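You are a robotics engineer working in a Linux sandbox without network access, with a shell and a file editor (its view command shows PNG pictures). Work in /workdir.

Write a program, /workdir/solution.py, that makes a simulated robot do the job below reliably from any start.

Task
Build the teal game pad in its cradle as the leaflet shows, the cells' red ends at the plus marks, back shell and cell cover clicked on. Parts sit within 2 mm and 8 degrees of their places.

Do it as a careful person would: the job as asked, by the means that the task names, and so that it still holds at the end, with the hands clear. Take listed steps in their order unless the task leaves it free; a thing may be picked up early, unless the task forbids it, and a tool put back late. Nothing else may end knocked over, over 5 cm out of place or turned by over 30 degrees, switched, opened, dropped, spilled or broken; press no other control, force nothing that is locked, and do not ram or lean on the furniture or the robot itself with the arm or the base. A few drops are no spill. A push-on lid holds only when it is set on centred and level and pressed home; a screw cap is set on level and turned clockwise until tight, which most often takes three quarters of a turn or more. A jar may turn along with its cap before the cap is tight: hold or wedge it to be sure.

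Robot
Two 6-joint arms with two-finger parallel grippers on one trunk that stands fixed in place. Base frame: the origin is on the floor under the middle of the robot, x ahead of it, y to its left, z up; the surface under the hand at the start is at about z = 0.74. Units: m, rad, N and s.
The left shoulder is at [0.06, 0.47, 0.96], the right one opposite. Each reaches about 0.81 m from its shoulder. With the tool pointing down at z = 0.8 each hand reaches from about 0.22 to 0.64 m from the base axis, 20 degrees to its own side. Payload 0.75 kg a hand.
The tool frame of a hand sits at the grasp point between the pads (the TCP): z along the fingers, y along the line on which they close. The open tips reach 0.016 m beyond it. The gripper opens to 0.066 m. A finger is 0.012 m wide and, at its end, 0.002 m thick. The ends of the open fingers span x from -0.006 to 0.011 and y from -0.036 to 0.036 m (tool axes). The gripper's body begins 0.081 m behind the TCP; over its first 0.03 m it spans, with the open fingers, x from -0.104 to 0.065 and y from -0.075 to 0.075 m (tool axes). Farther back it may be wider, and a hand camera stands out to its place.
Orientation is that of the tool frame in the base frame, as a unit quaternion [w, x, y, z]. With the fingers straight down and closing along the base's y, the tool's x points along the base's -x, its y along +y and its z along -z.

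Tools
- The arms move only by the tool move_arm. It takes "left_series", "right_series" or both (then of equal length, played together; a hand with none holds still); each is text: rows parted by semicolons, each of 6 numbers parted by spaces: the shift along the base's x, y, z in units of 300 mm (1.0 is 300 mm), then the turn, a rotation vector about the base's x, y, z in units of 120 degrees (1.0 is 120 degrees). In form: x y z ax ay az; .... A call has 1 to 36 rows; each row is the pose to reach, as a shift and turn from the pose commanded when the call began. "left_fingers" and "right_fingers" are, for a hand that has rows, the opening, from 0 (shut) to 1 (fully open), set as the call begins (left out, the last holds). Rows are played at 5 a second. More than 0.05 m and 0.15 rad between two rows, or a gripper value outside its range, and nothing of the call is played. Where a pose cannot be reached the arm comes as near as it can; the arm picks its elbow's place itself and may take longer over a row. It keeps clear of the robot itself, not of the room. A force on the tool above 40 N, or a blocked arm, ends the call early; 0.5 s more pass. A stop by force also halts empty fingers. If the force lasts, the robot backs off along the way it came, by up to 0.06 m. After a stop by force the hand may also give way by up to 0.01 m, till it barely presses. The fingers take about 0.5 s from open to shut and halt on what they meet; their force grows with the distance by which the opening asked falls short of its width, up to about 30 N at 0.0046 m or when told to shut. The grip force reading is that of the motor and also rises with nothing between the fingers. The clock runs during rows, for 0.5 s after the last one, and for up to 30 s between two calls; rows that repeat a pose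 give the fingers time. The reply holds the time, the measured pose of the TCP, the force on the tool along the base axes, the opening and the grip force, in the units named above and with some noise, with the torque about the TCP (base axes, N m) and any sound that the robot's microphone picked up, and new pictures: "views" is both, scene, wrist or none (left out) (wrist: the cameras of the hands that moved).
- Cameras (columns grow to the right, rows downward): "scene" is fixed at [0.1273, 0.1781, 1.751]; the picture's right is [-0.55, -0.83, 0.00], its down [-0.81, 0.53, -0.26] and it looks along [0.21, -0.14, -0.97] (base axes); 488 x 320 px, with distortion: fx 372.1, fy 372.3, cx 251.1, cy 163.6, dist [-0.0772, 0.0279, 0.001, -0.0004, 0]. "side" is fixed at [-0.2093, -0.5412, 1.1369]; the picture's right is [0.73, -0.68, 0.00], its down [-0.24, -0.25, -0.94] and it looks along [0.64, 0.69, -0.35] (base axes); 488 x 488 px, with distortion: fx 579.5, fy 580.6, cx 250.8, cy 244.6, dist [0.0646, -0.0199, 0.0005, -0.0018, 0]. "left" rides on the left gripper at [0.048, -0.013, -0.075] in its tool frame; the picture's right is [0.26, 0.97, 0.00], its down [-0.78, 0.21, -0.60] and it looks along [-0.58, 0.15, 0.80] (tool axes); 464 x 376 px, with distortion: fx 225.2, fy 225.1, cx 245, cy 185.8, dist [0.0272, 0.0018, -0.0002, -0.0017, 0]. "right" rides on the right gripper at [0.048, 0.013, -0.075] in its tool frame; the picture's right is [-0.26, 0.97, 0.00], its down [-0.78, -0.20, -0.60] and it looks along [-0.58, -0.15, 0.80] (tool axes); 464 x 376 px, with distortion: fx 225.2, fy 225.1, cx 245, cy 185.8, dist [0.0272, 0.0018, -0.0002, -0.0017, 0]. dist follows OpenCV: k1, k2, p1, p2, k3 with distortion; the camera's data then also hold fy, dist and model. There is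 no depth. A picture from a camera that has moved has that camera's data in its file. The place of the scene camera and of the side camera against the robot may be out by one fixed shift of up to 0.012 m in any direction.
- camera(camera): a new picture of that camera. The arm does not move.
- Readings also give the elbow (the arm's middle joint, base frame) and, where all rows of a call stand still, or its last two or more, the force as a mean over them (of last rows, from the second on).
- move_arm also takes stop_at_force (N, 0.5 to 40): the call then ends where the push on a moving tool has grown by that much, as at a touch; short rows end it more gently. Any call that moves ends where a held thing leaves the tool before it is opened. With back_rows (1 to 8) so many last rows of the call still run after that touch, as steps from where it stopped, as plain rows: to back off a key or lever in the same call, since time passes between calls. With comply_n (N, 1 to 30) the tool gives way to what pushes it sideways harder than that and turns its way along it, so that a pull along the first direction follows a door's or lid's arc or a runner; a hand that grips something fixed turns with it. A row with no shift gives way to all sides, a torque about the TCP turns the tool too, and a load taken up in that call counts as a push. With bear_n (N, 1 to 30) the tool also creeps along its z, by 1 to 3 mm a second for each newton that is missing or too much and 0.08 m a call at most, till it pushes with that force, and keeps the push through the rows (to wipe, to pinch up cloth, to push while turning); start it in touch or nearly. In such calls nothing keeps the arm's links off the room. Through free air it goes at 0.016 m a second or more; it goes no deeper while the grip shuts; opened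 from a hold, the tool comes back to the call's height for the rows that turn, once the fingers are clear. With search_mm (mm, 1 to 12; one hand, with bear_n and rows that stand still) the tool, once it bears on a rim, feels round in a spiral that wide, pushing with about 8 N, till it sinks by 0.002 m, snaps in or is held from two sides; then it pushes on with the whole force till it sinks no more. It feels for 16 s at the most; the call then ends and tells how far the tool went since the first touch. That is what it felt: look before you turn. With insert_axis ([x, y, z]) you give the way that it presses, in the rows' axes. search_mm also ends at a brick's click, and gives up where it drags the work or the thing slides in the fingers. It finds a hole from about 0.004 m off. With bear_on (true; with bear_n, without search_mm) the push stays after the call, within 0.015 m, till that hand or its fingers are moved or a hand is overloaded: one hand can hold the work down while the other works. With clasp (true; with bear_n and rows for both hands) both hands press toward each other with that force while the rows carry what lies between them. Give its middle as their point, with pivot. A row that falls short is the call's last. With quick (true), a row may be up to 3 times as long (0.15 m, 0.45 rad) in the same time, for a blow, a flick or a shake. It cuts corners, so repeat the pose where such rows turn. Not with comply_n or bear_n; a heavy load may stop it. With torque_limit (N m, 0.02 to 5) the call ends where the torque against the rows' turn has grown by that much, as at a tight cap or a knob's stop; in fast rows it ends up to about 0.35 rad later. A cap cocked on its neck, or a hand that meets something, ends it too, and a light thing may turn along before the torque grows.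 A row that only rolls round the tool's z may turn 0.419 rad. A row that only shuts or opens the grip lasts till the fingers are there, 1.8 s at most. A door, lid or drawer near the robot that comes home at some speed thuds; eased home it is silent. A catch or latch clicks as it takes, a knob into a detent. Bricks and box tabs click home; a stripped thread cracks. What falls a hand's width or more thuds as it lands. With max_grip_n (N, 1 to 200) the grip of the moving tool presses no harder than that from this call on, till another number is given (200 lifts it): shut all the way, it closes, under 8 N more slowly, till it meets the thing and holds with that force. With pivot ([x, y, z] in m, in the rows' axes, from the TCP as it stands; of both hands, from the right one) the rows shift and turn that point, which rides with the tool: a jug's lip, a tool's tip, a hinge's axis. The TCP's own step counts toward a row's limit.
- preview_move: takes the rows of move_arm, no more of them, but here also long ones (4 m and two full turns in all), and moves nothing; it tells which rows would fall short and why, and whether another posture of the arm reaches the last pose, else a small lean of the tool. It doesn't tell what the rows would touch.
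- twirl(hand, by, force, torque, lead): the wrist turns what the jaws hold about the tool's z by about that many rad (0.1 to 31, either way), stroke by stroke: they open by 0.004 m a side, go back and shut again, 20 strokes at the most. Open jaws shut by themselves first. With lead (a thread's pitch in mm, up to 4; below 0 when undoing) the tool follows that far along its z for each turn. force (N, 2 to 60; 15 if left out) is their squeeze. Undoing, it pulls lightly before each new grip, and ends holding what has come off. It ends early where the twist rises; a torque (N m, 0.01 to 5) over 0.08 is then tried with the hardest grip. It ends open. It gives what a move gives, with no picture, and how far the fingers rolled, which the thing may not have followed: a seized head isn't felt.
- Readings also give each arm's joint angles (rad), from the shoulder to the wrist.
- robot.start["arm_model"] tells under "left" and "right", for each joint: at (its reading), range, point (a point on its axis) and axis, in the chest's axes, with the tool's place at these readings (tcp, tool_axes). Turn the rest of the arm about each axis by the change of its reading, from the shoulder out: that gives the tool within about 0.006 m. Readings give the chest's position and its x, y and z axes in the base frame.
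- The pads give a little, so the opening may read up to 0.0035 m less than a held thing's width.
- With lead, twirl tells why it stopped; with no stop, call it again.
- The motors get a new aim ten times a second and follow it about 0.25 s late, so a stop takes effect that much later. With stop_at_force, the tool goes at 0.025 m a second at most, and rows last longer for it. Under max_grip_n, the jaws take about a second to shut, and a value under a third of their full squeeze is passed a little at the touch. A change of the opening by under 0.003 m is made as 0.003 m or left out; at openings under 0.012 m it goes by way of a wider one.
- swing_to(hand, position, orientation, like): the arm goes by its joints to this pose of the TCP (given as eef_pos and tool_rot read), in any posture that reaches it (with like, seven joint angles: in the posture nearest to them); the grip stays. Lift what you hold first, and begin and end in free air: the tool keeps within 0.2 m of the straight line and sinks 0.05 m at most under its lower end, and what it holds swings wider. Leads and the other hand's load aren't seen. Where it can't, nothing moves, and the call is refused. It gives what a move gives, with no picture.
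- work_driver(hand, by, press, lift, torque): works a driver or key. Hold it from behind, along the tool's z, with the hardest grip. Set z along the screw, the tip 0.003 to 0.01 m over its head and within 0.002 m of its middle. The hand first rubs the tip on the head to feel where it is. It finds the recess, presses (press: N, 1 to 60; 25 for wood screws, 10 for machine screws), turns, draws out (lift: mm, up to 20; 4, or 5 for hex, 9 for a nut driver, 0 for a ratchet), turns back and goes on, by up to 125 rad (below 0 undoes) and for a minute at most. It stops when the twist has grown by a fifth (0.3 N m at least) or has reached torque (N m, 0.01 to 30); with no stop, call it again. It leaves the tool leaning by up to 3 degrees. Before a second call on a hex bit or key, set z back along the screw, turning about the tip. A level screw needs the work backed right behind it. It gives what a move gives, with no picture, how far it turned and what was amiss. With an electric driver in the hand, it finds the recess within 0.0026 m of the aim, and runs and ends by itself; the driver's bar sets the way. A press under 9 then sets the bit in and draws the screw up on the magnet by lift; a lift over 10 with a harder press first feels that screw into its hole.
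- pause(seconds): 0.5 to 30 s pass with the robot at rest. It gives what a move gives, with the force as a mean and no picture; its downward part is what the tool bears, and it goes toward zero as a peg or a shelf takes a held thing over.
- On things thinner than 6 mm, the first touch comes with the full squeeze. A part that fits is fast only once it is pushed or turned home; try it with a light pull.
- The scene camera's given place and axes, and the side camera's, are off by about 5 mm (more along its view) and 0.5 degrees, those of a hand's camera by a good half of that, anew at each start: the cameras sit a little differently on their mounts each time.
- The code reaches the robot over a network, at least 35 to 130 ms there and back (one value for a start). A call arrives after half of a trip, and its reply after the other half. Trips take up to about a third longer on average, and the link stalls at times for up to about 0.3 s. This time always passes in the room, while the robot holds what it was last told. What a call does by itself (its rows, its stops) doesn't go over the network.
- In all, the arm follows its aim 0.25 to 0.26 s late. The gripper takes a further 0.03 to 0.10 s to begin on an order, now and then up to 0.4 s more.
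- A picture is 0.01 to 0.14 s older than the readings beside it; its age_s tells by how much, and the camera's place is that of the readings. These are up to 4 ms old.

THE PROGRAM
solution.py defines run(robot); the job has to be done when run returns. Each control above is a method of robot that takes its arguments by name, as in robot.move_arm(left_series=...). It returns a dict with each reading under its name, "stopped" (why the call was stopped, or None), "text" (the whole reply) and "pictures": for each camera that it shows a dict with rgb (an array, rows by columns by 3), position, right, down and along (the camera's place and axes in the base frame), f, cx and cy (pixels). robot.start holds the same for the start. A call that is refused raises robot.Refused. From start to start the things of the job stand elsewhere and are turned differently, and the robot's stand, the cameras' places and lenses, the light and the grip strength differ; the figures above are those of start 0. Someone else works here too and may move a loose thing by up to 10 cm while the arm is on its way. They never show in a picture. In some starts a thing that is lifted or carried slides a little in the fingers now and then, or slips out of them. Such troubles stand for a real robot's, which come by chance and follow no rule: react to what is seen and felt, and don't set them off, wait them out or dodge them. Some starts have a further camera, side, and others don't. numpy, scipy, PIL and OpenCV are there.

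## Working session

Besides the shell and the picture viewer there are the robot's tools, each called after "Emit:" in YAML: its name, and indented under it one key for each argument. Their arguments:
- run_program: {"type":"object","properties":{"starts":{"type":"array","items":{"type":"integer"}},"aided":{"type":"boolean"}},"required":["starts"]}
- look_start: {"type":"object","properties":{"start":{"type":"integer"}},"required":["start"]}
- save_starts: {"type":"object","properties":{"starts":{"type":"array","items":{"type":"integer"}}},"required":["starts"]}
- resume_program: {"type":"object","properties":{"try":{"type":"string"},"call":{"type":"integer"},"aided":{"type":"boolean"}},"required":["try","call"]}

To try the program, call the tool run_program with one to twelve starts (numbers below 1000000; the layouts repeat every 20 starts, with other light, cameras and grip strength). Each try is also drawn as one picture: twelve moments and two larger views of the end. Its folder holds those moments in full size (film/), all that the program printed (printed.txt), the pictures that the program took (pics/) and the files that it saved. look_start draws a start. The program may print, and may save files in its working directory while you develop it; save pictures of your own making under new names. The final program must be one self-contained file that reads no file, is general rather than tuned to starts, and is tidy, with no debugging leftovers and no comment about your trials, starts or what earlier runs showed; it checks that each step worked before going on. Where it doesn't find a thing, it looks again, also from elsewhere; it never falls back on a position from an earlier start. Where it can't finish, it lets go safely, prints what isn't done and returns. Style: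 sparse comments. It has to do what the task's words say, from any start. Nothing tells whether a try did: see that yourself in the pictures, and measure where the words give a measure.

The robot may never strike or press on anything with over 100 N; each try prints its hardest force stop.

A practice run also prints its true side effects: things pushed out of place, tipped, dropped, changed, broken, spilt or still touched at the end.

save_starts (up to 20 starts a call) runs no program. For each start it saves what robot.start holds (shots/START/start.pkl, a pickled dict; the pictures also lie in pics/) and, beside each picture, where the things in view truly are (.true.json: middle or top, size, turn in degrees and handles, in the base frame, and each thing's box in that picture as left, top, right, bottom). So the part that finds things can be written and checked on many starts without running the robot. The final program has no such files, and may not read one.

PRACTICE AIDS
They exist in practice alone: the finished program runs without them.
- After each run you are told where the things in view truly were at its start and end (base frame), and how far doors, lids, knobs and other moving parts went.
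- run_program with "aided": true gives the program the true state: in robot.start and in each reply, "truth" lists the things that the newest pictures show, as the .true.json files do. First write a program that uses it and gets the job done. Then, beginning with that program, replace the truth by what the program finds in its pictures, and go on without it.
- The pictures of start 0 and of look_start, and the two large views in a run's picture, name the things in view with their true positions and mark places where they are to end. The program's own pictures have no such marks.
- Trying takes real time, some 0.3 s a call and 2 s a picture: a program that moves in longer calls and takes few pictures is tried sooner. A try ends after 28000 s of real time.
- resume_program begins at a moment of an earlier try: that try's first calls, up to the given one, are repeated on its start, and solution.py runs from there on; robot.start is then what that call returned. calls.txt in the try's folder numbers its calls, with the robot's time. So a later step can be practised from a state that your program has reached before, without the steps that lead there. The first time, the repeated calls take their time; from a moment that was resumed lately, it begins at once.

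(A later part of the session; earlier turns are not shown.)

```bash
cd /workdir && cat src/c_vision.py src/d_fingers.py src/f_calibration.py
```

```text
# ---------------------------------------------------------------- pictures

class Picture:
    """One picture of a hand camera, with the camera's pose in the base frame."""

    def __init__(self, shot):
        self.rgb = np.ascontiguousarray(shot['rgb'])
        self.size = np.array(self.rgb.shape[1::-1])
        self.focal = np.array([shot['f'], shot.get('fy', shot['f'])], float)
        self.centre = np.array([shot['cx'], shot['cy']], float)
        self.dist = np.array(shot.get('dist', np.zeros(5)), float)
        u, _, vt = np.linalg.svd(np.array([shot['right'], shot['down'], shot['along']]).T)
        self.read = pose(np.array(shot['position']) * 1000, u @ vt)
        self.pose = self.read.copy()
        self.tones = 12 * np.sqrt(self.smooth + 12)
        self.masked = np.zeros(self.rgb.shape[:2], np.uint8)
        self.gain = np.ones(3, np.float32)

    @property
    def smooth(self):
        return cv2.GaussianBlur(self.rgb.astype(np.float32), (0, 0), 0.7)

    def colours(self, pixels):
        """Hue in degrees, chroma and value at the pixels."""
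        rgb = ((sample(self.tones, pixels) / 12) ** 2 - 12) * self.gain
        colours = cv2.cvtColor(rgb.reshape(1, -1, 3), cv2.COLOR_RGB2HSV).reshape(rgb.shape)
        colours[..., 1] *= colours[..., 2]
        return colours

    @cached_property
    def edge_maps(self):
        """For eight directions, how clear an edge across that direction lies near each pixel."""
        gx, gy = (cv2.Sobel(self.tones, cv2.CV_32F, *order) / 8 for order in ((1, 0), (0, 1)))
        slopes = [np.linalg.norm(gx * np.cos(a) + gy * np.sin(a), axis=2) for a in np.arange(8) * np.pi / 8]
        pure = [np.maximum(slopes[k] - slopes[k - 4], 0).astype(np.float32) for k in range(8)]
        return np.array([cv2.dilate(255 * m / (m + 4), np.ones((3, 3))) for m in pure], np.uint8)

    def project(self, points):
        """Pixels of points given in the camera's frame."""
        k1, k2, p1, p2 = self.dist[:4]
        x, y = (np.clip(points[..., k] / np.maximum(points[..., 2], 1), -3, 3) for k in (0, 1))
        r = x * x + y * y
        gain = 1 + r * (k1 + r * k2)
        return np.stack([x * gain + 2 * p1 * x * y + p2 * (r + 2 * x * x),
                         y * gain + 2 * p2 * x * y + p1 * (r + 2 * y * y)], -1) * self.focal + self.centre

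    def pixels(self, points):
        return self.project(carry(inverse(self.pose), points))

    def rays(self, pixels):
        K = np.array([[self.focal[0], 0, self.centre[0]], [0, self.focal[1], self.centre[1]], [0, 0, 1]])
        flat = cv2.undistortPoints(np.asarray(pixels, float).reshape(-1, 1, 2), K, self.dist).reshape(-1, 2)
        return unit(np.c_[flat, np.ones(len(flat))]) @ self.pose[:3, :3].T

    def on_plane(self, pixels, height):
        rays, eye = self.rays(pixels), self.pose[:3, 3]
        return eye + rays * ((height - eye[2]) / np.minimum(rays[:, 2], -0.05))[:, None]

    def framed(self, pixels, margin=3):
        return ((pixels >= margin) & (pixels < self.size - margin - 1)).all(-1)

    def clear(self, pixels, margin=3):
        """Which pixels lie in the picture and beside the fingers."""
        at = np.clip(pixels + 0.5, 0, self.size - 1).astype(int)
        return self.framed(pixels, margin) & (self.masked[at[..., 1], at[..., 0]] == 0)


def sample(image, pixels):
    flat = pixels.reshape(-1, pixels.shape[-2], 2).astype(np.float32)
    values = cv2.remap(image, flat, None, cv2.INTER_LINEAR, borderMode=cv2.BORDER_REPLICATE)
    return values.reshape(pixels.shape[:-1] + image.shape[2:])


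def visible_edges(picture, shape, T, others=()):
    """Indices of the shape's edge points that the picture shows; poses are in the camera's frame."""
    k = shape.facing(inverse(T)[:3, 3])
    k = k[picture.clear(picture.project(carry(T, shape.points[k])))]
    for other, U in others:
        back = inverse(U)
        k = k[~other.hides(carry(back @ T, shape.points[k] + 0.45 * shape.free[k]), back[:3, 3])]
    return k


def distinct_edges(picture, shape, T, k):
    """Drops the creases that run so close to another edge that the picture cannot part them."""
    _, uv, normals = edge_frames(picture, T, shape.points[k], shape.tangents[k])
    way = inverse(T)[:3, 3] - shape.points[k]
    crease = ((way * shape.first[k]).sum(1) > 0) == ((way * shape.second[k]).sum(1) > 0)
    a, b = cKDTree(uv).query_pairs(4.5, output_type='ndarray').T
    a, b = np.r_[a, b], np.r_[b, a]
    apart = abs(((uv[a] - uv[b]) * normals[a]).sum(1))
    crowded = (apart > 0.5) & (apart < 3.5) & (abs((normals[a] * normals[b]).sum(1)) > 0.9) & crease[a]
    crowded &= abs(((shape.points[k[a]] - shape.points[k[b]]) * unit(shape.first + shape.second)[k[a]]).sum(1)) > 0.4
    return np.delete(k, a[crowded])


def edge_frames(picture, T, points, tangents):
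    """Camera-frame points, their pixels and the edges' normals in the picture."""
    P = carry(T, points)
    uv = picture.project(P)
    along = unit(picture.project(P + 0.1 * tangents @ T[:3, :3].T) - uv)
    return P, uv, along[:, ::-1] * (1, -1)


def nearest_edges(picture, uv, normals, spread):
    """For each pixel the offset along its normal to the likeliest edge, and that edge's strength."""
    reach = np.ceil(2.2 * spread + 1.5)
    t = np.arange(-reach, reach + 0.25, 0.5)
    line = uv[:, None] + normals[:, None] * t[:, None]
    side = normals[:, None, ::-1] * (1, -1)
    profile = sum(sample(picture.tones, line + k * side) for k in (-1.2, 0, 1.2)) / 3
    slope = np.linalg.norm(profile[:, 2:] - profile[:, :-2], axis=2)
    left, mid, right = slope[:, :-2], slope[:, 1:-1], slope[:, 2:]
    peaks = (mid >= left) & (mid > right) & picture.clear(line[:, 2:-2], 1)
    worth = peaks * mid ** 2 / (mid ** 2 + 6 ** 2) * mid ** 0.3 * np.exp(-0.5 * (t[2:-2] / spread) ** 2)
    rows, best = np.arange(len(uv)), worth.argmax(1)
    a, b, c = left[rows, best], mid[rows, best], right[rows, best]
    offset = t[2:-2][best] + 0.25 * (a - c) / np.minimum(a - 2 * b + c, -1e-6)
    found = worth[rows, best] > 0
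    return np.where(found, offset, 0), b * found


def pixel_motion(picture, T, P, normals):
    """How far a nudge of T moves the points P along their normals, in pixels."""
    across = normals * picture.focal / P[:, 2:]
    by_point = np.c_[across, -(across * P[:, :2]).sum(1) / P[:, 2]]
    return np.c_[by_point, np.cross(P - T[:3, 3], by_point)]


def edge_equations(picture, T, points, tangents, spread):
    """Residuals in pixels, their weights, and their derivatives by a nudge of T."""
    P, uv, normals = edge_frames(picture, T, points, tangents)
    offset, strength = nearest_edges(picture, uv, normals, spread)
    return offset, strength ** 2 / (strength ** 2 + 5 ** 2), pixel_motion(picture, T, P, normals)


@dataclass
class Sighting:
    """A pose fitted in one picture, with its information matrix and the share of edges that bear it out."""
    picture: Picture
    pose: np.ndarray
    information: np.ndarray
    support: float
    count: int

    def __post_init__(self):
        self.camera = self.picture.pose.copy()
        self.pose = pose(self.pose[:3, 3], spin(spin_of(self.pose)))


def doubt(across, height, tilt, yaw):
    """An information matrix from standard deviations in mm and degrees."""
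    return np.diag(np.r_[across, across, height, np.radians([tilt, tilt, yaw])] ** -2.0)


def both(R):
    return np.kron(np.eye(2), R)


def fit(picture, shape, start, prior, spreads=(4, 2.5, 1.5, 1, 0.8), others=(), mean=None):
    """Moves the shape from its start till its edges lie on the picture's; all poses are in the base frame."""
    back = inverse(picture.pose)
    axes = both(back[:3, :3])
    T, mean, prior = back @ start, back @ (start if mean is None else mean), axes @ prior @ axes.T
    others = [(other, back @ U) for other, U in others]
    for index, spread in enumerate(spreads):
        if index % 2 == 0:
            k = distinct_edges(picture, shape, T, visible_edges(picture, shape, T, others))
            if len(k) < 12:
                return Sighting(picture, start, np.zeros((6, 6)), 0.0, 0)
            k = k[::len(k) // 600 + 1]
        for _ in range(2):
            offset, weight, J = edge_equations(picture, T, shape.points[k], shape.tangents[k], spread)
            step, pull = np.zeros(6), prior @ difference(mean, T)
            for _ in range(3):
                w = weight / (1 + ((offset - J @ step) / (0.6 * spread + 0.1)) ** 2) ** 2
                H = J.T @ (J * w[:, None])
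                step = np.linalg.solve(H + prior, J.T @ (w * offset) + pull)
            T = nudged(T, step)
    support = (weight * np.exp(-0.5 * ((offset - J @ step) / 0.7) ** 2)).mean()
    return Sighting(picture, picture.pose @ T, axes.T @ H @ axes, support, len(k))


def sweep(picture, shape, T, radius, others=()):
    """The level shift of T within the radius at which its edges best meet the picture's: (merit, pose)."""
    back = inverse(picture.pose)
    k = visible_edges(picture, shape, back @ T, [(other, back @ U) for other, U in others])
    if len(k) < 12:
        return 0.0, T
    k = k[::len(k) // 120 + 1]
    P, uv, normals = edge_frames(picture, back @ T, shape.points[k], shape.tangents[k])
    motion = np.stack([picture.project(P + back[:3, axis]) - uv for axis in (0, 1)])
    pitch = 1.5 / np.linalg.norm(motion, axis=2).mean()
    line = np.arange(-(radius // pitch), radius // pitch + 1) * pitch
    shifts = np.stack(np.meshgrid(line, line), -1).reshape(-1, 2)
    shifts = shifts[np.linalg.norm(shifts, axis=1) <= radius]
    at = np.clip(uv + 0.5 + np.tensordot(shifts, motion, 1), 0, picture.size - 1).astype(int)
    direction = np.round(np.arctan2(normals[:, 1], normals[:, 0]) * 8 / np.pi).astype(int) % 8
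    column, row = at[..., 0], at[..., 1]
    merit = np.where(picture.masked[row, column], 50, picture.edge_maps[direction, row, column]).mean(1) / 255
    merit *= 1 - 0.08 * (shifts ** 2).sum(1) / max(radius, 1) ** 2
    best = merit.argmax()
    return merit[best], shifted(T, np.r_[shifts[best], 0])


def squareness(picture, T):
    """How clearly a square shows at the origin of T, as a complex number with four times its turn as the angle."""
    line = np.linspace(-7, 7, 57)
    patch = np.stack([*np.meshgrid(line, line), np.zeros((57, 57))], -1)
    pixels = picture.pixels(carry(T, patch))
    down, across = np.gradient(cv2.GaussianBlur(sample(picture.tones, pixels).mean(2), (0, 0), 1.2))
    slope = (across + 1j * down) * picture.clear(pixels) * (np.linalg.norm(patch, axis=2) < 6.5)
    return (slope ** 4 / (abs(slope) ** 2 + 1e-9)).sum() / ((abs(slope) ** 2).sum() + 1e-9)


# ---------------------------------------------------------------- fingers

TIP = np.array([3.9, 0.0, 16.5])


def finger_section(z):
    """The corners of the +y finger's cross section at this z of the tool, with the fingers shut."""
    back = TIP[2] - z
    return np.array([(x, y, z) for x in (8.8 + 0.199 * back, -1 - 0.365 * back) for y in (0.102 * back - 0.12, 1.92 + 0.442 * back)])


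FINGER_PIECES = [np.vstack([finger_section(16.5), finger_section(-40)]),
                 np.array([(x, y, z) for x, z in ((20, -39), (25.5, -45), (25, -53), (19.5, -60), (19.5, -76), (-30, -68),
                                                  (-21.6, -40)) for y in (1.7 - 0.102 * z, 27.5 - 0.15 * (z + 39))])]


def finger_skin():
    rows = []
    for z in (16.5, 15, 13, 11, 8, 5, 1, -4, -10, -18, -28, -40):
        near_in, near_out, far_in, far_out = finger_section(z)
        rows += [np.linspace(near_in, far_in, 5), np.linspace(near_out, far_out, 5)]
    return np.vstack(rows)


def box_skin(low, high):
    return np.array(list(itertools.product(*(np.linspace(a, b, int((b - a) / 25) + 2) for a, b in zip(low, high)))))


FINGER_SKIN = finger_skin()
BODY = np.vstack([box_skin((-35, -75, -111), (35, 75, -81)), box_skin((-104, -30, -130), (-60, 30, -85)),
                  box_skin((35, -35, -111), (68, 35, -78)), box_skin((-35, -40, -200), (35, 40, -200))[::2]])


def on_fingers(points, gap):
    """Points of the +y finger, on both fingers at this opening."""
    return np.stack([(points + Y * gap / 2) * (1, side, 1) for side in (1, -1)])


def mask_fingers(picture, mount, gap):
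    picture.masked[:] = 0
    for piece in FINGER_PIECES:
        for corners in on_fingers(piece, gap):
            points = carry(inverse(mount), (corners[:, None] + corners).reshape(-1, 3) / 2)
            points[:, 2] = np.maximum(points[:, 2], 0.5 * np.linalg.norm(points[:, :2], axis=1))
            hull = cv2.convexHull(np.round(picture.project(points) * 8).astype(np.int32))
            cv2.fillConvexPoly(picture.masked, hull, 1, shift=3)
    picture.masked = cv2.dilate(picture.masked, cv2.getStructuringElement(cv2.MORPH_ELLIPSE, (5, 5)))


def finger_outline():
    """Points on the edges of the open fingers that the camera sees against the room, their directions, and points inside."""
    near_in, near_out, far_in, _ = finger_section(TIP[2])
    base = finger_section(-38)
    lines = [(near_out, base[1], 16), (near_in, far_in, 8), (far_in, base[2], 18)]
    points = np.vstack([np.linspace(a, b, n + 3)[2:-1] for a, b, n in lines])
    ahead = points + np.vstack([np.tile(unit(b - a), (n, 1)) for a, b, n in lines])
    inner = np.tile(finger_section(0).mean(0), (len(points), 1))
    points, ahead, inner = (on_fingers(p, FULL_GAP).reshape(-1, 3) for p in (points, ahead, inner))
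    return points, ahead - points, inner


def measure_mount(pictures, nominal):
    """The camera's pose on the hand, from the outline that the open fingers keep through all the pictures."""
    points, tangents, inner = finger_outline()
    camera = pictures[0]
    image = np.percentile([p.smooth.mean(2) for p in pictures], 65, axis=0).astype(np.float32)
    T = mean = inverse(nominal)
    prior = doubt(3, 3, 0.35, 0.35) * 0.1
    for spread in (14, 9, 6, 4, 2.5, 1.5, 1.5, 1.5):
        P, uv, normals = edge_frames(camera, T, points, tangents)
        normals *= np.sign(((uv - camera.project(carry(T, inner))) * normals).sum(1))[:, None]
        t = np.arange(-2.5 * spread - 2, 2.5 * spread + 2.1, 0.5)
        profile = sample(image, uv[:, None] + normals[:, None] * t[:, None])
        rise = profile[:, 2:] - profile[:, :-2]
        worth = rise * np.exp(-0.5 * (t[1:-1] / spread / 1.5) ** 2) / (profile[:, :-2] + 20) ** (spread > 2)
        best = np.clip(worth.argmax(1), 1, len(t) - 4)
        a, b, c = (rise[np.arange(len(uv)), best + k] for k in (-1, 0, 1))
        offset = t[best + 1] + np.clip(0.25 * (a - c) / np.minimum(a - 2 * b + c, -1e-6), -0.5, 0.5)
        J, step = pixel_motion(camera, T, P, normals), np.zeros(6)
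        for _ in range(4):
            w = (b > 2) * camera.framed(uv) / (1 + ((offset - J @ step) / (0.5 * spread)) ** 2)
            step = np.linalg.solve(J.T @ (J * w[:, None]) + prior, J.T @ (w * offset) + prior @ difference(mean, T))
        T = nudged(T, step)
    trace('mount', w.mean(), difference(inverse(T), nominal) * [1, 1, 1, 57, 57, 57])  # dev
    return inverse(T)


# ---------------------------------------------------------------- calibration

def trust(sighting):
    """The sighting's information, less what the play of the arm and the bias of edges take away."""
    lever = np.eye(6)
    lever[:3, 3:] = np.cross(np.eye(3), sighting.pose[:3, 3] - sighting.camera[:3, 3]).T
    play = lever @ np.diag([0.5] * 3 + [0.0025] * 3) ** 2 @ lever.T + np.diag([0, 0, 0, 0.012, 0.012, 0.003]) ** 2
    return np.linalg.solve(np.eye(6) + sighting.information @ play, sighting.information)


def seen_pose(sighting):
    """Where the sighting puts the thing under the present calibration."""
    picture = sighting.picture
    return picture.arm.tool_at(picture.q) @ picture.arm.mount @ inverse(sighting.camera) @ sighting.pose


def calibrate(arms, landmarks):
    """Finds the joints' zero errors from landmarks, each (expected pose, its information, sightings)."""
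    poses = [expected for expected, _, _ in landmarks]
    size = 6 * (len(arms) + len(landmarks))
    stiffness = np.array([25, 12, 12, 45, 45, 45.0]) ** -2 * 1e6
    for turn in range(6):
        H, g = np.zeros((size, size)), np.zeros(size)
        for index, arm in enumerate(arms):
            own = np.arange(6) + 6 * index
            H[own, own], g[own] = stiffness, -stiffness * arm.errors
        for index, (expected, prior, sightings) in enumerate(landmarks):
            own = np.arange(6) + 6 * (len(arms) + index)
            H[np.ix_(own, own)] += prior
            g[own] += prior @ difference(expected, poses[index])
            for sighting in sightings:
                arm, q, seen = sighting.picture.arm, sighting.picture.q, seen_pose(sighting)
                riding = inverse(arm.tool_at(q)) @ seen
                by_joint = np.array([difference(T @ riding, seen) for T in arm.tool_at(q + 1e-5 * np.eye(6))]).T * 1e5
                J, miss, W = np.c_[-by_joint, np.eye(6)], difference(seen, poses[index]), trust(sighting)
                W = W / (1 + (turn > 1) * (miss @ W @ miss) / 20)
                used = np.r_[np.arange(6) + 6 * arms.index(arm), own]
                H[np.ix_(used, used)] += J.T @ W @ J
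                g[used] += J.T @ W @ miss
        step = np.linalg.solve(H, g).reshape(-1, 6)
        for arm, change in zip(arms, step):
            arm.errors = arm.errors + change
        poses = [nudged(T, change) for T, change in zip(poses, step[len(arms):])]
    return poses
```

```bash
cd /workdir && cat src/h_search.py dev/rec.py; cat build.sh; cat dev/ed.py; cat dev/sum.py; cat tr.sh
```

```text
# ---------------------------------------------------------------- search

# Ranges of hue, chroma and value; glare leaves the first two as they are.
COLOURS = {'orange': (17, 27, 75, 255, 150, 999), 'purple': (268, 278, 42, 120, 100, 200), 'pink': (-26, -16, 60, 135, 150, 999),
           'white': (20, 70, 3, 26, 195, 999), 'grey': (-20, 50, 0, 13, 140, 185), 'black': (0, 360, 0, 5, 0, 52),
           'brass': (38, 50, 65, 255, 95, 999), 'yellow': (45, 54, 70, 255, 110, 999), 'red': (-8, 10, 55, 255, 80, 999),
           'green': (118, 146, 22, 62, 55, 115), 'holder': (32, 46, 15, 30, 150, 200), 'pad': (25, 70, 3, 20, 165, 205),
           'teal': (172, 180, 32, 100, 75, 145), 'mat': (212, 228, 17, 31, 70, 105)}
MAT_COLOUR = np.array([67, 76, 92])
PITCH = 2.0
BENCH = np.stack(np.meshgrid(np.arange(150, 850, PITCH), np.arange(-580, 540, PITCH), indexing='ij'), -1)


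def likeness(colours, name):
    h0, h1, c0, c1, v0, v1 = COLOURS[name]
    hue, chroma, value = np.moveaxis(colours, -1, 0)
    off_hue = np.radians(abs((hue - (h0 + h1) / 2 + 180) % 360 - 180) - (h1 - h0) / 2)
    misses = (off_hue * chroma / (3 + 0.015 * chroma), np.maximum(c0 - chroma, chroma - c1) / (3 + 0.08 * chroma),
              np.maximum(v0 - value, value - v1) / (10 + 0.2 * value))
    return np.exp(-0.5 * sum(np.maximum(miss, 0) ** 2 for miss in misses))


def balance(views, mat):
    """Sets each view's gains so that the mat has its standard colour."""
    points = BENCH[::5, ::5][(abs(BENCH[::5, ::5] - mat) < MAT / 2 - 30).all(2)]
    points, logs = np.c_[points, np.full(len(points), TABLE)], {}
    for view in views:
        pixels = view.pixels(points)
        shown = view.clear(pixels) & (unit(points - view.pose[:3, 3]) @ view.pose[:3, 2] > 0.5)
        logs[view] = np.log(sample(view.smooth, pixels)[shown] + 1)
    for view in views:
        usual = np.median(np.vstack([own for other, own in logs.items() if other.arm is view.arm]), 0)
        alike = logs[view][np.ptp(logs[view] - usual, axis=1) < 0.25]
        view.gain = (MAT_COLOUR / np.exp(np.median(alike, 0) if len(alike) > 40 else usual)).astype(np.float32)


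def bench_cells(points):
    at = np.clip(np.round((points[..., :2] - BENCH[0, 0]) / PITCH), 0, np.array(BENCH.shape[:2]) - 1).astype(int)
    return at[..., 0], at[..., 1]


def mosaic(views, colour, height):
    """For each cell of the bench, how well the views agree that the colour lies there at this height."""
    size = BENCH.shape[1::-1]
    coarse = cv2.resize(BENCH, (size[0] // 5, size[1] // 5))
    coarse = np.dstack([coarse, np.full(coarse.shape[:2], height)])
    total, weights = np.zeros(BENCH.shape[:2]), np.full(BENCH.shape[:2], 1e-3)
    for view in views:
        way = view.pose[:3, 3] - coarse
        weight = unit(way)[..., 2] ** 6 * 200 ** 2 / (way ** 2).sum(-1) * (way @ view.pose[:3, 2] < -30)
        pixels = cv2.resize(view.pixels(coarse).astype(np.float32), size)
        weight = cv2.resize(weight, size)
        used = weight > 0.002
        used[used] = view.clear(pixels[used])
        total[used] += weight[used] * likeness(view.colours(pixels)[used], colour)
        weights[used] += weight[used]
    return (total / weights).astype(np.float32)


def peaks(response, count, apart):
    """The cells of the highest peaks."""
    top = (response == cv2.dilate(response, np.ones((2 * int(apart / PITCH) + 1,) * 2))) & (response > 0.08)
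    return np.argwhere(top)[np.argsort(-response[top])[:count]]


def plan_view(shape, T):
    """For each colour that the shape shows from above: its cells, its height and the cells round about."""
    points, colours = carry(T, shape.skin[0]), np.array([p.colour for p in shape.prisms])[shape.skin[2] - 1]
    half = int(np.linalg.norm(points[:, :2], axis=1).max() / PITCH) + 6
    top = np.full((2 * half + 1,) * 2, -1)
    order = np.argsort(points[:, 2])
    top[tuple(np.round(points[order, :2] / PITCH).astype(int).T + half)] = order
    near = cv2.dilate((top >= 0).astype(np.uint8), cv2.getStructuringElement(cv2.MORPH_ELLIPSE, (9, 9))) > 0
    return {name: (own, points[top[own], 2].mean(), near & ~own)
            for name in COLOURS if (own := (top >= 0) & (colours[top] == name)).sum() > 0.12 * (top >= 0).sum()}


def screens(things, thing):
    """The shapes and poses of the other things that may hide this one."""
    return [(other.kind.shape, other.pose) for other in things if other is not thing and other.kind is not CRADLE
            and np.linalg.norm(other.middle - thing.middle) < other.kind.shape.radius + thing.kind.shape.radius + 25]


def paint(picture, shape, T, others=()):
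    """How well the picture has the shape's colours where the shape would show."""
    points, normals, numbers = (a[:600] for a in shape.skin)
    eye = carry(inverse(T), picture.pose[:3, 3])
    weight = np.maximum((normals * unit(eye - points)).sum(1), 0) * (0.25 + np.maximum(normals @ T[2, :3], 0) ** 2)
    pixels = picture.pixels(carry(T, points))
    weight *= picture.clear(pixels) & ~shape.hides(points + 0.7 * normals, eye)
    for other, U in others:
        weight *= ~other.hides(carry(inverse(U) @ T, points), carry(inverse(U), picture.pose[:3, 3]))
    colours, names = picture.colours(pixels), np.array([p.colour for p in shape.prisms])[numbers - 1]
    heights = points @ T[2, :3]
    unshaded = colours * np.where((heights < heights.max() - 0.5)[:, None], (1, 2, 2), 1)
    shares = [(np.sqrt(weight[own].sum()), np.average(np.maximum(likeness(colours[own], name), likeness(unshaded[own], name)), 0, weight[own]))
              for name in COLOURS if weight[own := names == name].sum() > 2]
    return np.average([share for _, share in shares], weights=[size for size, _ in shares]) if shares else 0.0


def ranked(views, middle, radius, others):
    """The views that show the spot, the best first."""
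    points = middle + 0.7 * radius * about(Z, np.arange(8) * np.pi / 4)[..., 0]

    def worth(view):
        eye = view.pose[:3, 3]
        shown = view.clear(view.pixels(points)) & ((points - eye) @ view.pose[:3, 2] > 30)
        for other, U in others:
            shown &= ~other.hides(carry(inverse(U), points), carry(inverse(U), eye))
        return shown.mean() ** 2 * (eye - middle)[2] ** 0.5 / np.linalg.norm(eye - middle) ** 1.5

    worths = np.array([worth(view) for view in views])
    return [views[k] for k in np.argsort(-worths) if worths[k] > 0.3 * worths.max()]


def looseness(kind, T, across, height, tilt, yaw):
    """A prior for a fit that keeps a round part from rolling about its own axis."""
    prior = doubt(across, height, tilt, yaw)
    prior[3:, 3:] += (kind.turns == ROUND or kind is CROSS) * 1e5 * np.outer(T[:3, 2], T[:3, 2])
    return prior


@dataclass
class Find:
    score: float
    thing: Thing
    sightings: list


def examine(views, kind, guess, others, height=1.5, tilt=0.7):
    """Fits a guess in several views and tells how well they bear out the pose that they agree on."""
    loose, T, information, sightings = looseness(kind, guess, 6, height, tilt, 10), guess, np.zeros((6, 6)), []
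    for view in views:
        start = sweep(view, kind.shape, T, 3, others)[1]
        seen = fit(view, kind.shape, start, loose, (3, 2, 1.5, 1), others, T)
        sightings.append(seen)
        weight = trust(seen) * seen.support ** 2
        information += weight
        T = nudged(T, np.linalg.solve(information + 0.1 * loose, weight @ difference(seen.pose, T)))
    tight, scores = looseness(kind, T, 0.5, 0.5, 0.3, 1.5), []
    for view in views:
        seen = fit(view, kind.shape, T, tight, (1.5, 1), others)
        scores.append(seen.support * np.sqrt(paint(view, kind.shape, seen.pose, others)))
    return Find(np.mean(sorted(scores)[len(scores) // 4:]) * min(1, 0.6 + 0.2 * len(scores)), Thing(kind, T), sightings)


def overlap(thing, other):
    points, normals, _ = (a[:600] for a in thing.kind.shape.skin)
    return (other.kind.shape.inside(carry(inverse(other.pose) @ thing.pose, points - 0.6 * normals)) > 0).mean() > 0.15


def likely_spots(views, kind, rests, area, count):
    """Where the bench has the colours of the part: for each spot the poses that could lie there."""
    shape, images, poses, responses = kind.shape, {}, [], []
    for rest in rests:
        for yaw in np.arange(0, 360 / (kind.turns if abs(rest[2, 2]) > 0.999 else 1), np.clip(300 / shape.radius, 6, 20)):
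            poses.append(turned(Z, yaw) @ rest)
            matches = [np.zeros(area.shape, np.float32)]
            for name, (own, height, beside) in plan_view(shape, poses[-1]).items():
                if name not in images:
                    images[name] = mosaic(views, name, kind.level + 0.9 * height)
                matches.append(cv2.filter2D(images[name], -1, own / own.sum() - beside / beside.sum()))
            responses.append(np.clip(255 * area * sum(matches) / max(len(matches) - 1, 1), 0, 255).astype(np.uint8))
    responses, spots = np.array(responses), []
    for row, column in peaks(responses.max(0) / 255, count, 0.8 * shape.radius):
        there = responses[:, max(row - 1, 0):row + 2, max(column - 1, 0):column + 2].max((1, 2))
        spots.append([shifted(poses[k], np.r_[BENCH[row, column], kind.level]) for k in np.flatnonzero(there > (0.8 if shape.radius > 20 else 0.55) * there.max())])
    return spots


def leanings(T):
    """Poses in which a flat thing at T may lean on something."""
    for axis, degrees in ((X, 0), (X, 11), (X, -11), (X, 24), (X, -24), (Y, 9), (Y, -9)):
        yield lifted(T @ turned(axis, degrees), (24 if axis is X else 60) * abs(np.sin(np.radians(degrees))))


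def settled(thing):
    """The pose nearest to the thing's in which it lies the usual way on its level."""
    kind = thing.kind
    T = turned(Z, heading(thing.pose @ inverse(kind.rests[0]))) @ lifted(kind.rests[0], kind.level)
    return shifted(T, (thing.middle - carry(T, kind.shape.middle)) * (1, 1, 0))


def footing(things, thing):
    """The thing, lifted onto whatever is known to lie under it."""
    points = carry(thing.pose, thing.kind.shape.skin[0])
    return Thing(thing.kind, lifted(thing.pose, max(0, -np.percentile(Relief(things, thing.middle).above(points, 0), 25) + 1)))


def promise(views, kind, guesses, things, anyhow):
    """A quick test of the guesses for one spot: (merit, the best guesses, the views and the things that screen it)."""
    shape, thing = kind.shape, Thing(kind, guesses[0])
    if anyhow:
        rise = footing(things, thing).middle[2] - thing.middle[2]
        guesses = [lifted(T, height) for T in guesses for height in {0, rise, TABLE - kind.level}]
        thing = Thing(kind, lifted(thing.pose, rise))
    if kind is BOARD:
        guesses = [U for T in guesses for U in leanings(T)]
    others = screens(things, thing)
    good = ranked(views, thing.middle, shape.radius, others)[:4]
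    if not good:
        return 0.0, [], good, others
    swept = sorted((sweep(good[0], shape, T, 4 + shape.radius / 8, others) for T in guesses), key=lambda item: -item[0])
    checks = [(view, *sweep(view, shape, swept[0][1], 4, others)) for view in good[:3]]
    merit = np.mean([edges * np.sqrt(paint(view, shape, T, others)) for view, edges, T in checks])
    return merit, [T for _, T in swept[:min(6, 1 + len(swept) // 5)]], good, others


def search(views, kind, things, area, anyhow=False):
    """The likeliest places of a kind of part, the best first; the area weighs each cell of the bench."""
    spots = likely_spots(views, kind, kind.rests if anyhow else kind.rests[:1], area, 4 if kind.shape.radius > 60 else
                         12 if kind.shape.radius > 20 else 40)
    found = []
    for _, guesses, good, others in sorted((promise(views, kind, spot, things, anyhow) for spot in spots), key=lambda item: -item[0])[:7]:
        for T in guesses:
            found.append(examine(good, kind, T, others, *((8, 8) if kind is BOARD else (4, 6) if anyhow else (1.5, 0.7))))
            if found[-1].score < 0.15:
                break
    for find in found:
        upright = angle(find.thing.pose[2, :3], kind.rests[0][2, :3]) < 35 or kind is CELL
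        find.score *= area[bench_cells(find.thing.middle)] * (1 if upright else 0.85)
    return assign(found, things, lambda kind: len(found))


def assign(finds, things, wanted):
    """The best of the finds that leave each other and the things room, as many of each kind as are wanted."""
    chosen = []
    for find in sorted(finds, key=lambda find: -find.score):
        kind, taken = find.thing.kind, [other.thing for other in chosen]
        if sum(other.kind is kind for other in taken) < wanted(kind) and not any(
                overlap(find.thing, other) for other in things + taken):
            chosen.append(find)
    return chosen


def search_area(mat, things):
    """How likely a loose part is in each cell: most on the mat, but for its stud, and less round about."""
    x, y = np.moveaxis(BENCH - mat, -1, 0)
    area = np.select([(x < -260) | (x > 300) | (y < -500) | (y > 400) | (BENCH[..., 0] < TRUNK),
                      (x > 210) | (y > 335) | (y < -430), y < -335, np.hypot(x - 180, y + 305) < 9], [0, 0.7, 0.9, 0.65], 1)
    for thing in things:
        if thing.kind is not BOARD:
            area[bench_cells(carry(thing.pose, thing.kind.shape.skin[0]))] = 0
    return area


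def find_mat(views):
    """The middle of the blue mat and a map of where it lies bare."""
    bare = mosaic(views, 'mat', TABLE)
    response = cv2.blur(bare, tuple(int(side / PITCH) | 1 for side in MAT[::-1]), borderType=cv2.BORDER_CONSTANT)
    return BENCH[np.unravel_index(response.argmax(), response.shape)], bare


def needed(kind):
    return sum(step.kind is kind for step in STEPS)


def find_parts(views, mat, things, groups):
    """Finds the parts group by group; the kinds of one group compete for the places."""
    finds = []
    for group in groups:
        known = things + [find.thing for find in finds]
        area = search_area(mat, known)
        rivals = [find for kind in group for find in search(views, kind, known, area) if find.score > 0.25]
        finds += assign(rivals, known, needed)
        for kind in group:  # dev
            trace('found', kind.name, *[f"{f.score:.2f}{'*' if any(f is g for g in finds) else ''}@{f.thing.middle.round().astype(int)}" for f in rivals if f.thing.kind is kind][:needed(kind) + 2])  # dev
    return finds


import os, pickle, time
_T0 = time.time()
_CALLS = [0]
def trace(*a):
    with open('trace.txt', 'a') as f:
        with np.printoptions(precision=2, suppress=True, linewidth=200):
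            print(f'[{_CALLS[0]}]', *[round(float(x), 2) if isinstance(x, (float, np.floating)) else x for x in a], file=f)
def dump(**k):
    with open('log.pkl', 'ab') as f: pickle.dump(dict(call=_CALLS[0], **k), f)
def record(arm, path, free):
    dump(what='follow', side=arm.side, path=np.array(path), free=free, q=arm.q, aim=arm.aim, drift=arm.drift.copy(), seen=arm.picture is not None, errors=arm.errors.copy(), force=arm.force)
def slim(r):
    r = {k: v for k, v in r.items() if k not in ('text',)}
    if r.get('pictures'): r['pictures'] = {n: {k: v for k, v in p.items() if k != 'rgb'} for n, p in r['pictures'].items()}
    return r
class Recorder:
    def __init__(self, robot):
        self.robot, self.start, self.Refused = robot, robot.start, robot.Refused
        dump(what='start', reply=slim(robot.start))
    def __getattr__(self, name):
        def call(**k):
            r = getattr(self.robot, name)(**k); _CALLS[0] += 1
            dump(what='call', name=name, args=k, reply=slim(r))
            extra = {k: v for k, v in r.items() if v and not k.startswith(('left_', 'right_', 'chest', 'clock', 'text', 'pictures', 'truth', 'stops so')) and 'joints allow' not in k}
            if extra: trace(extra)
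            return r
        return call
def shown(sighting, thing, why=''):
    dump(what='sight', side=sighting.picture.arm.side, kind=thing.kind.name, camera=sighting.camera, pose=sighting.pose, support=sighting.support, count=sighting.count, why=why, mount=sighting.picture.arm.mount, gap=sighting.picture.gap)

KINDS = {k.name: k for k in [*KEYS.values(), MENU, CROSS, MOTOR, SHOULDER, SQUARE, NARROW, BOARD, CELL, BACK, COVER, FRONT, CRADLE]}
_ARM = ('mount', 'errors', 'encoder_bias', 'drift', 'drift_doubt', 'opening', 'hold', 'aim', 'astray', 'mat', 'q')
def checkpoint(job):
    state = dict(clock=job.busy.reply['clock'], busy=job.arms.index(job.busy), mat=job.mat, bare=(job.bare * 255).astype(np.uint8), width=job.width, grasp=job.grasp,
                 things=[(t.kind.name, t.pose, STEPS.index(t.step) if t.step else None, t.local, t.sure) for t in job.things],
                 last={k.name: v for k, v in job.last_seen.items()},
                 arms=[({k: getattr(a, k) for k in _ARM}, job.things.index(a.load) if a.load else None) for a in job.arms])
    os.makedirs('states', exist_ok=True)
    with open(f'states/{_CALLS[0]}.pkl', 'wb') as f: pickle.dump(state, f)
def load_state(job, state):
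    job.things = [Thing(KINDS[n], T, None if s is None else STEPS[s], *L) for n, T, s, *L in state['things']]
    job.front, job.mat, job.bare, job.width = job.things[0], state['mat'], state['bare'].astype(np.float32) / 255, state['width']
    job.grasp = state.get('grasp')
    job.busy, job.last_seen = job.arms[state['busy']], {KINDS[k]: v for k, v in state['last'].items()}
    for a, (d, load) in zip(job.arms, state['arms']):
        a.__dict__.update(d); a.load = None if load is None else job.things[load]
def restore(job):
    if job.robot.start['clock'] < 1: return False
    import glob
    s = os.getcwd().split('_start')[-1].split('_')[0]
    for f in sorted(glob.glob(f'../*_start{s}*/states/*.pkl'), reverse=True):
        state = pickle.load(open(f, 'rb'))
        if abs(state['clock'] - job.robot.start['clock']) < 0.02:
            load_state(job, state); _CALLS[0] = int(os.path.basename(f)[:-4]); trace('restored', f); return True
    raise SystemExit('no state')
def skip_steps():
    n = int(os.getcwd().split('_start')[-1].split('_')[0])
    todo = {1: STEPS[4:], 2: STEPS[14:], 3: STEPS[7:11] + STEPS[14:], 4: STEPS[9:11] + STEPS[14:], 5: STEPS[9:11]}.get(n // 100, STEPS)
    Job.open_steps = lambda self: [step for step in todo if not any(thing.step is step for thing in self.things)]
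#!/bin/bash
cd /workdir; cat src/*.py dev/rec.py "$@" > solution.py; python -c "import ast;ast.parse(open('solution.py').read())"
def sub(path, old, new):
    path='/workdir/src/'+[f for f in __import__('os').listdir('/workdir/src') if f.startswith(path)][0]
    s=open(path).read()
    assert s.count(old)==1, (path, s.count(old), old[:70])
    open(path,'w').write(s.replace(old,new))
def between(path, start, end, new):
    path='/workdir/src/'+[f for f in __import__('os').listdir('/workdir/src') if f.startswith(path)][0]
    s=open(path).read()
    assert s.count(start)==1, (path, s.count(start), start[:70])
    a=s.index(start); b=s.index(end,a+1)
    open(path,'w').write(s[:a]+new+s[b:])
import sys,re,glob
for d in sorted(glob.glob(f'/workdir/runs/{sys.argv[1]}*')):
    out=[];cur=None
    for l in open(d+'/trace.txt'):
        m=re.match(r'\[(\d+)\] +(\S+)(.*)',l)
        if not m: continue
        c,w,r=int(m[1]),m[2],m[3]
        if w=='STEP':
            n=re.match(r' (.*?) (left|right) (\S+) (seat|relay)',r); out.append(f"\n  {c} {n[1][:8]}/{n[2][0]}{'>' if n[4]=='relay' else ''}{float(n[3]):.0f}:")
        elif w in('LAND','WIGGLE','PUSH'):
            v=re.search(r'\[(.*?)\]',r)[1].split(); out.append(f"{w[0]}{float(v[2]):.1f}")
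        elif w=='miss': out.append('m')
        elif w=='CHECK': v=re.search(r'\[(.*?)\]',r)[1].split(); out.append('C'+re.search(r' (-?\d+\.\d+)',r)[1]+f'z{float(v[2]):.1f}')
        elif w=='PRESS': out.append('PRESS')
        elif w=='seek': out.append('SEEK')
        elif w=='SETBACK': out.append('!!'+r.strip()[-28:]+'!!')
        elif 'snap' in l: out.append('snap')
    s=' '.join(out)
    if len(sys.argv)<=2: s=s.replace('\n ',' |')
    print(d.split('/')[-1],s)
#!/bin/bash
# tr.sh RUN [from] [to] [pattern]
awk -v a=${2:-0} -v b=${3:-99999} '{n=substr($1,2)+0; if(n>=a&&n<=b)print}' /workdir/runs/$1/trace.txt | grep -E "${4:-STEP|LAND|WIGGLE|PUSH|turn|CHECK|SETBACK|seek|gap|PRESS|push|heard|stopped}" | sed -E 's/ +/ /g; s/\[ /[/g; s/ \]/]/g' | cut -c1-${W:-150}
```

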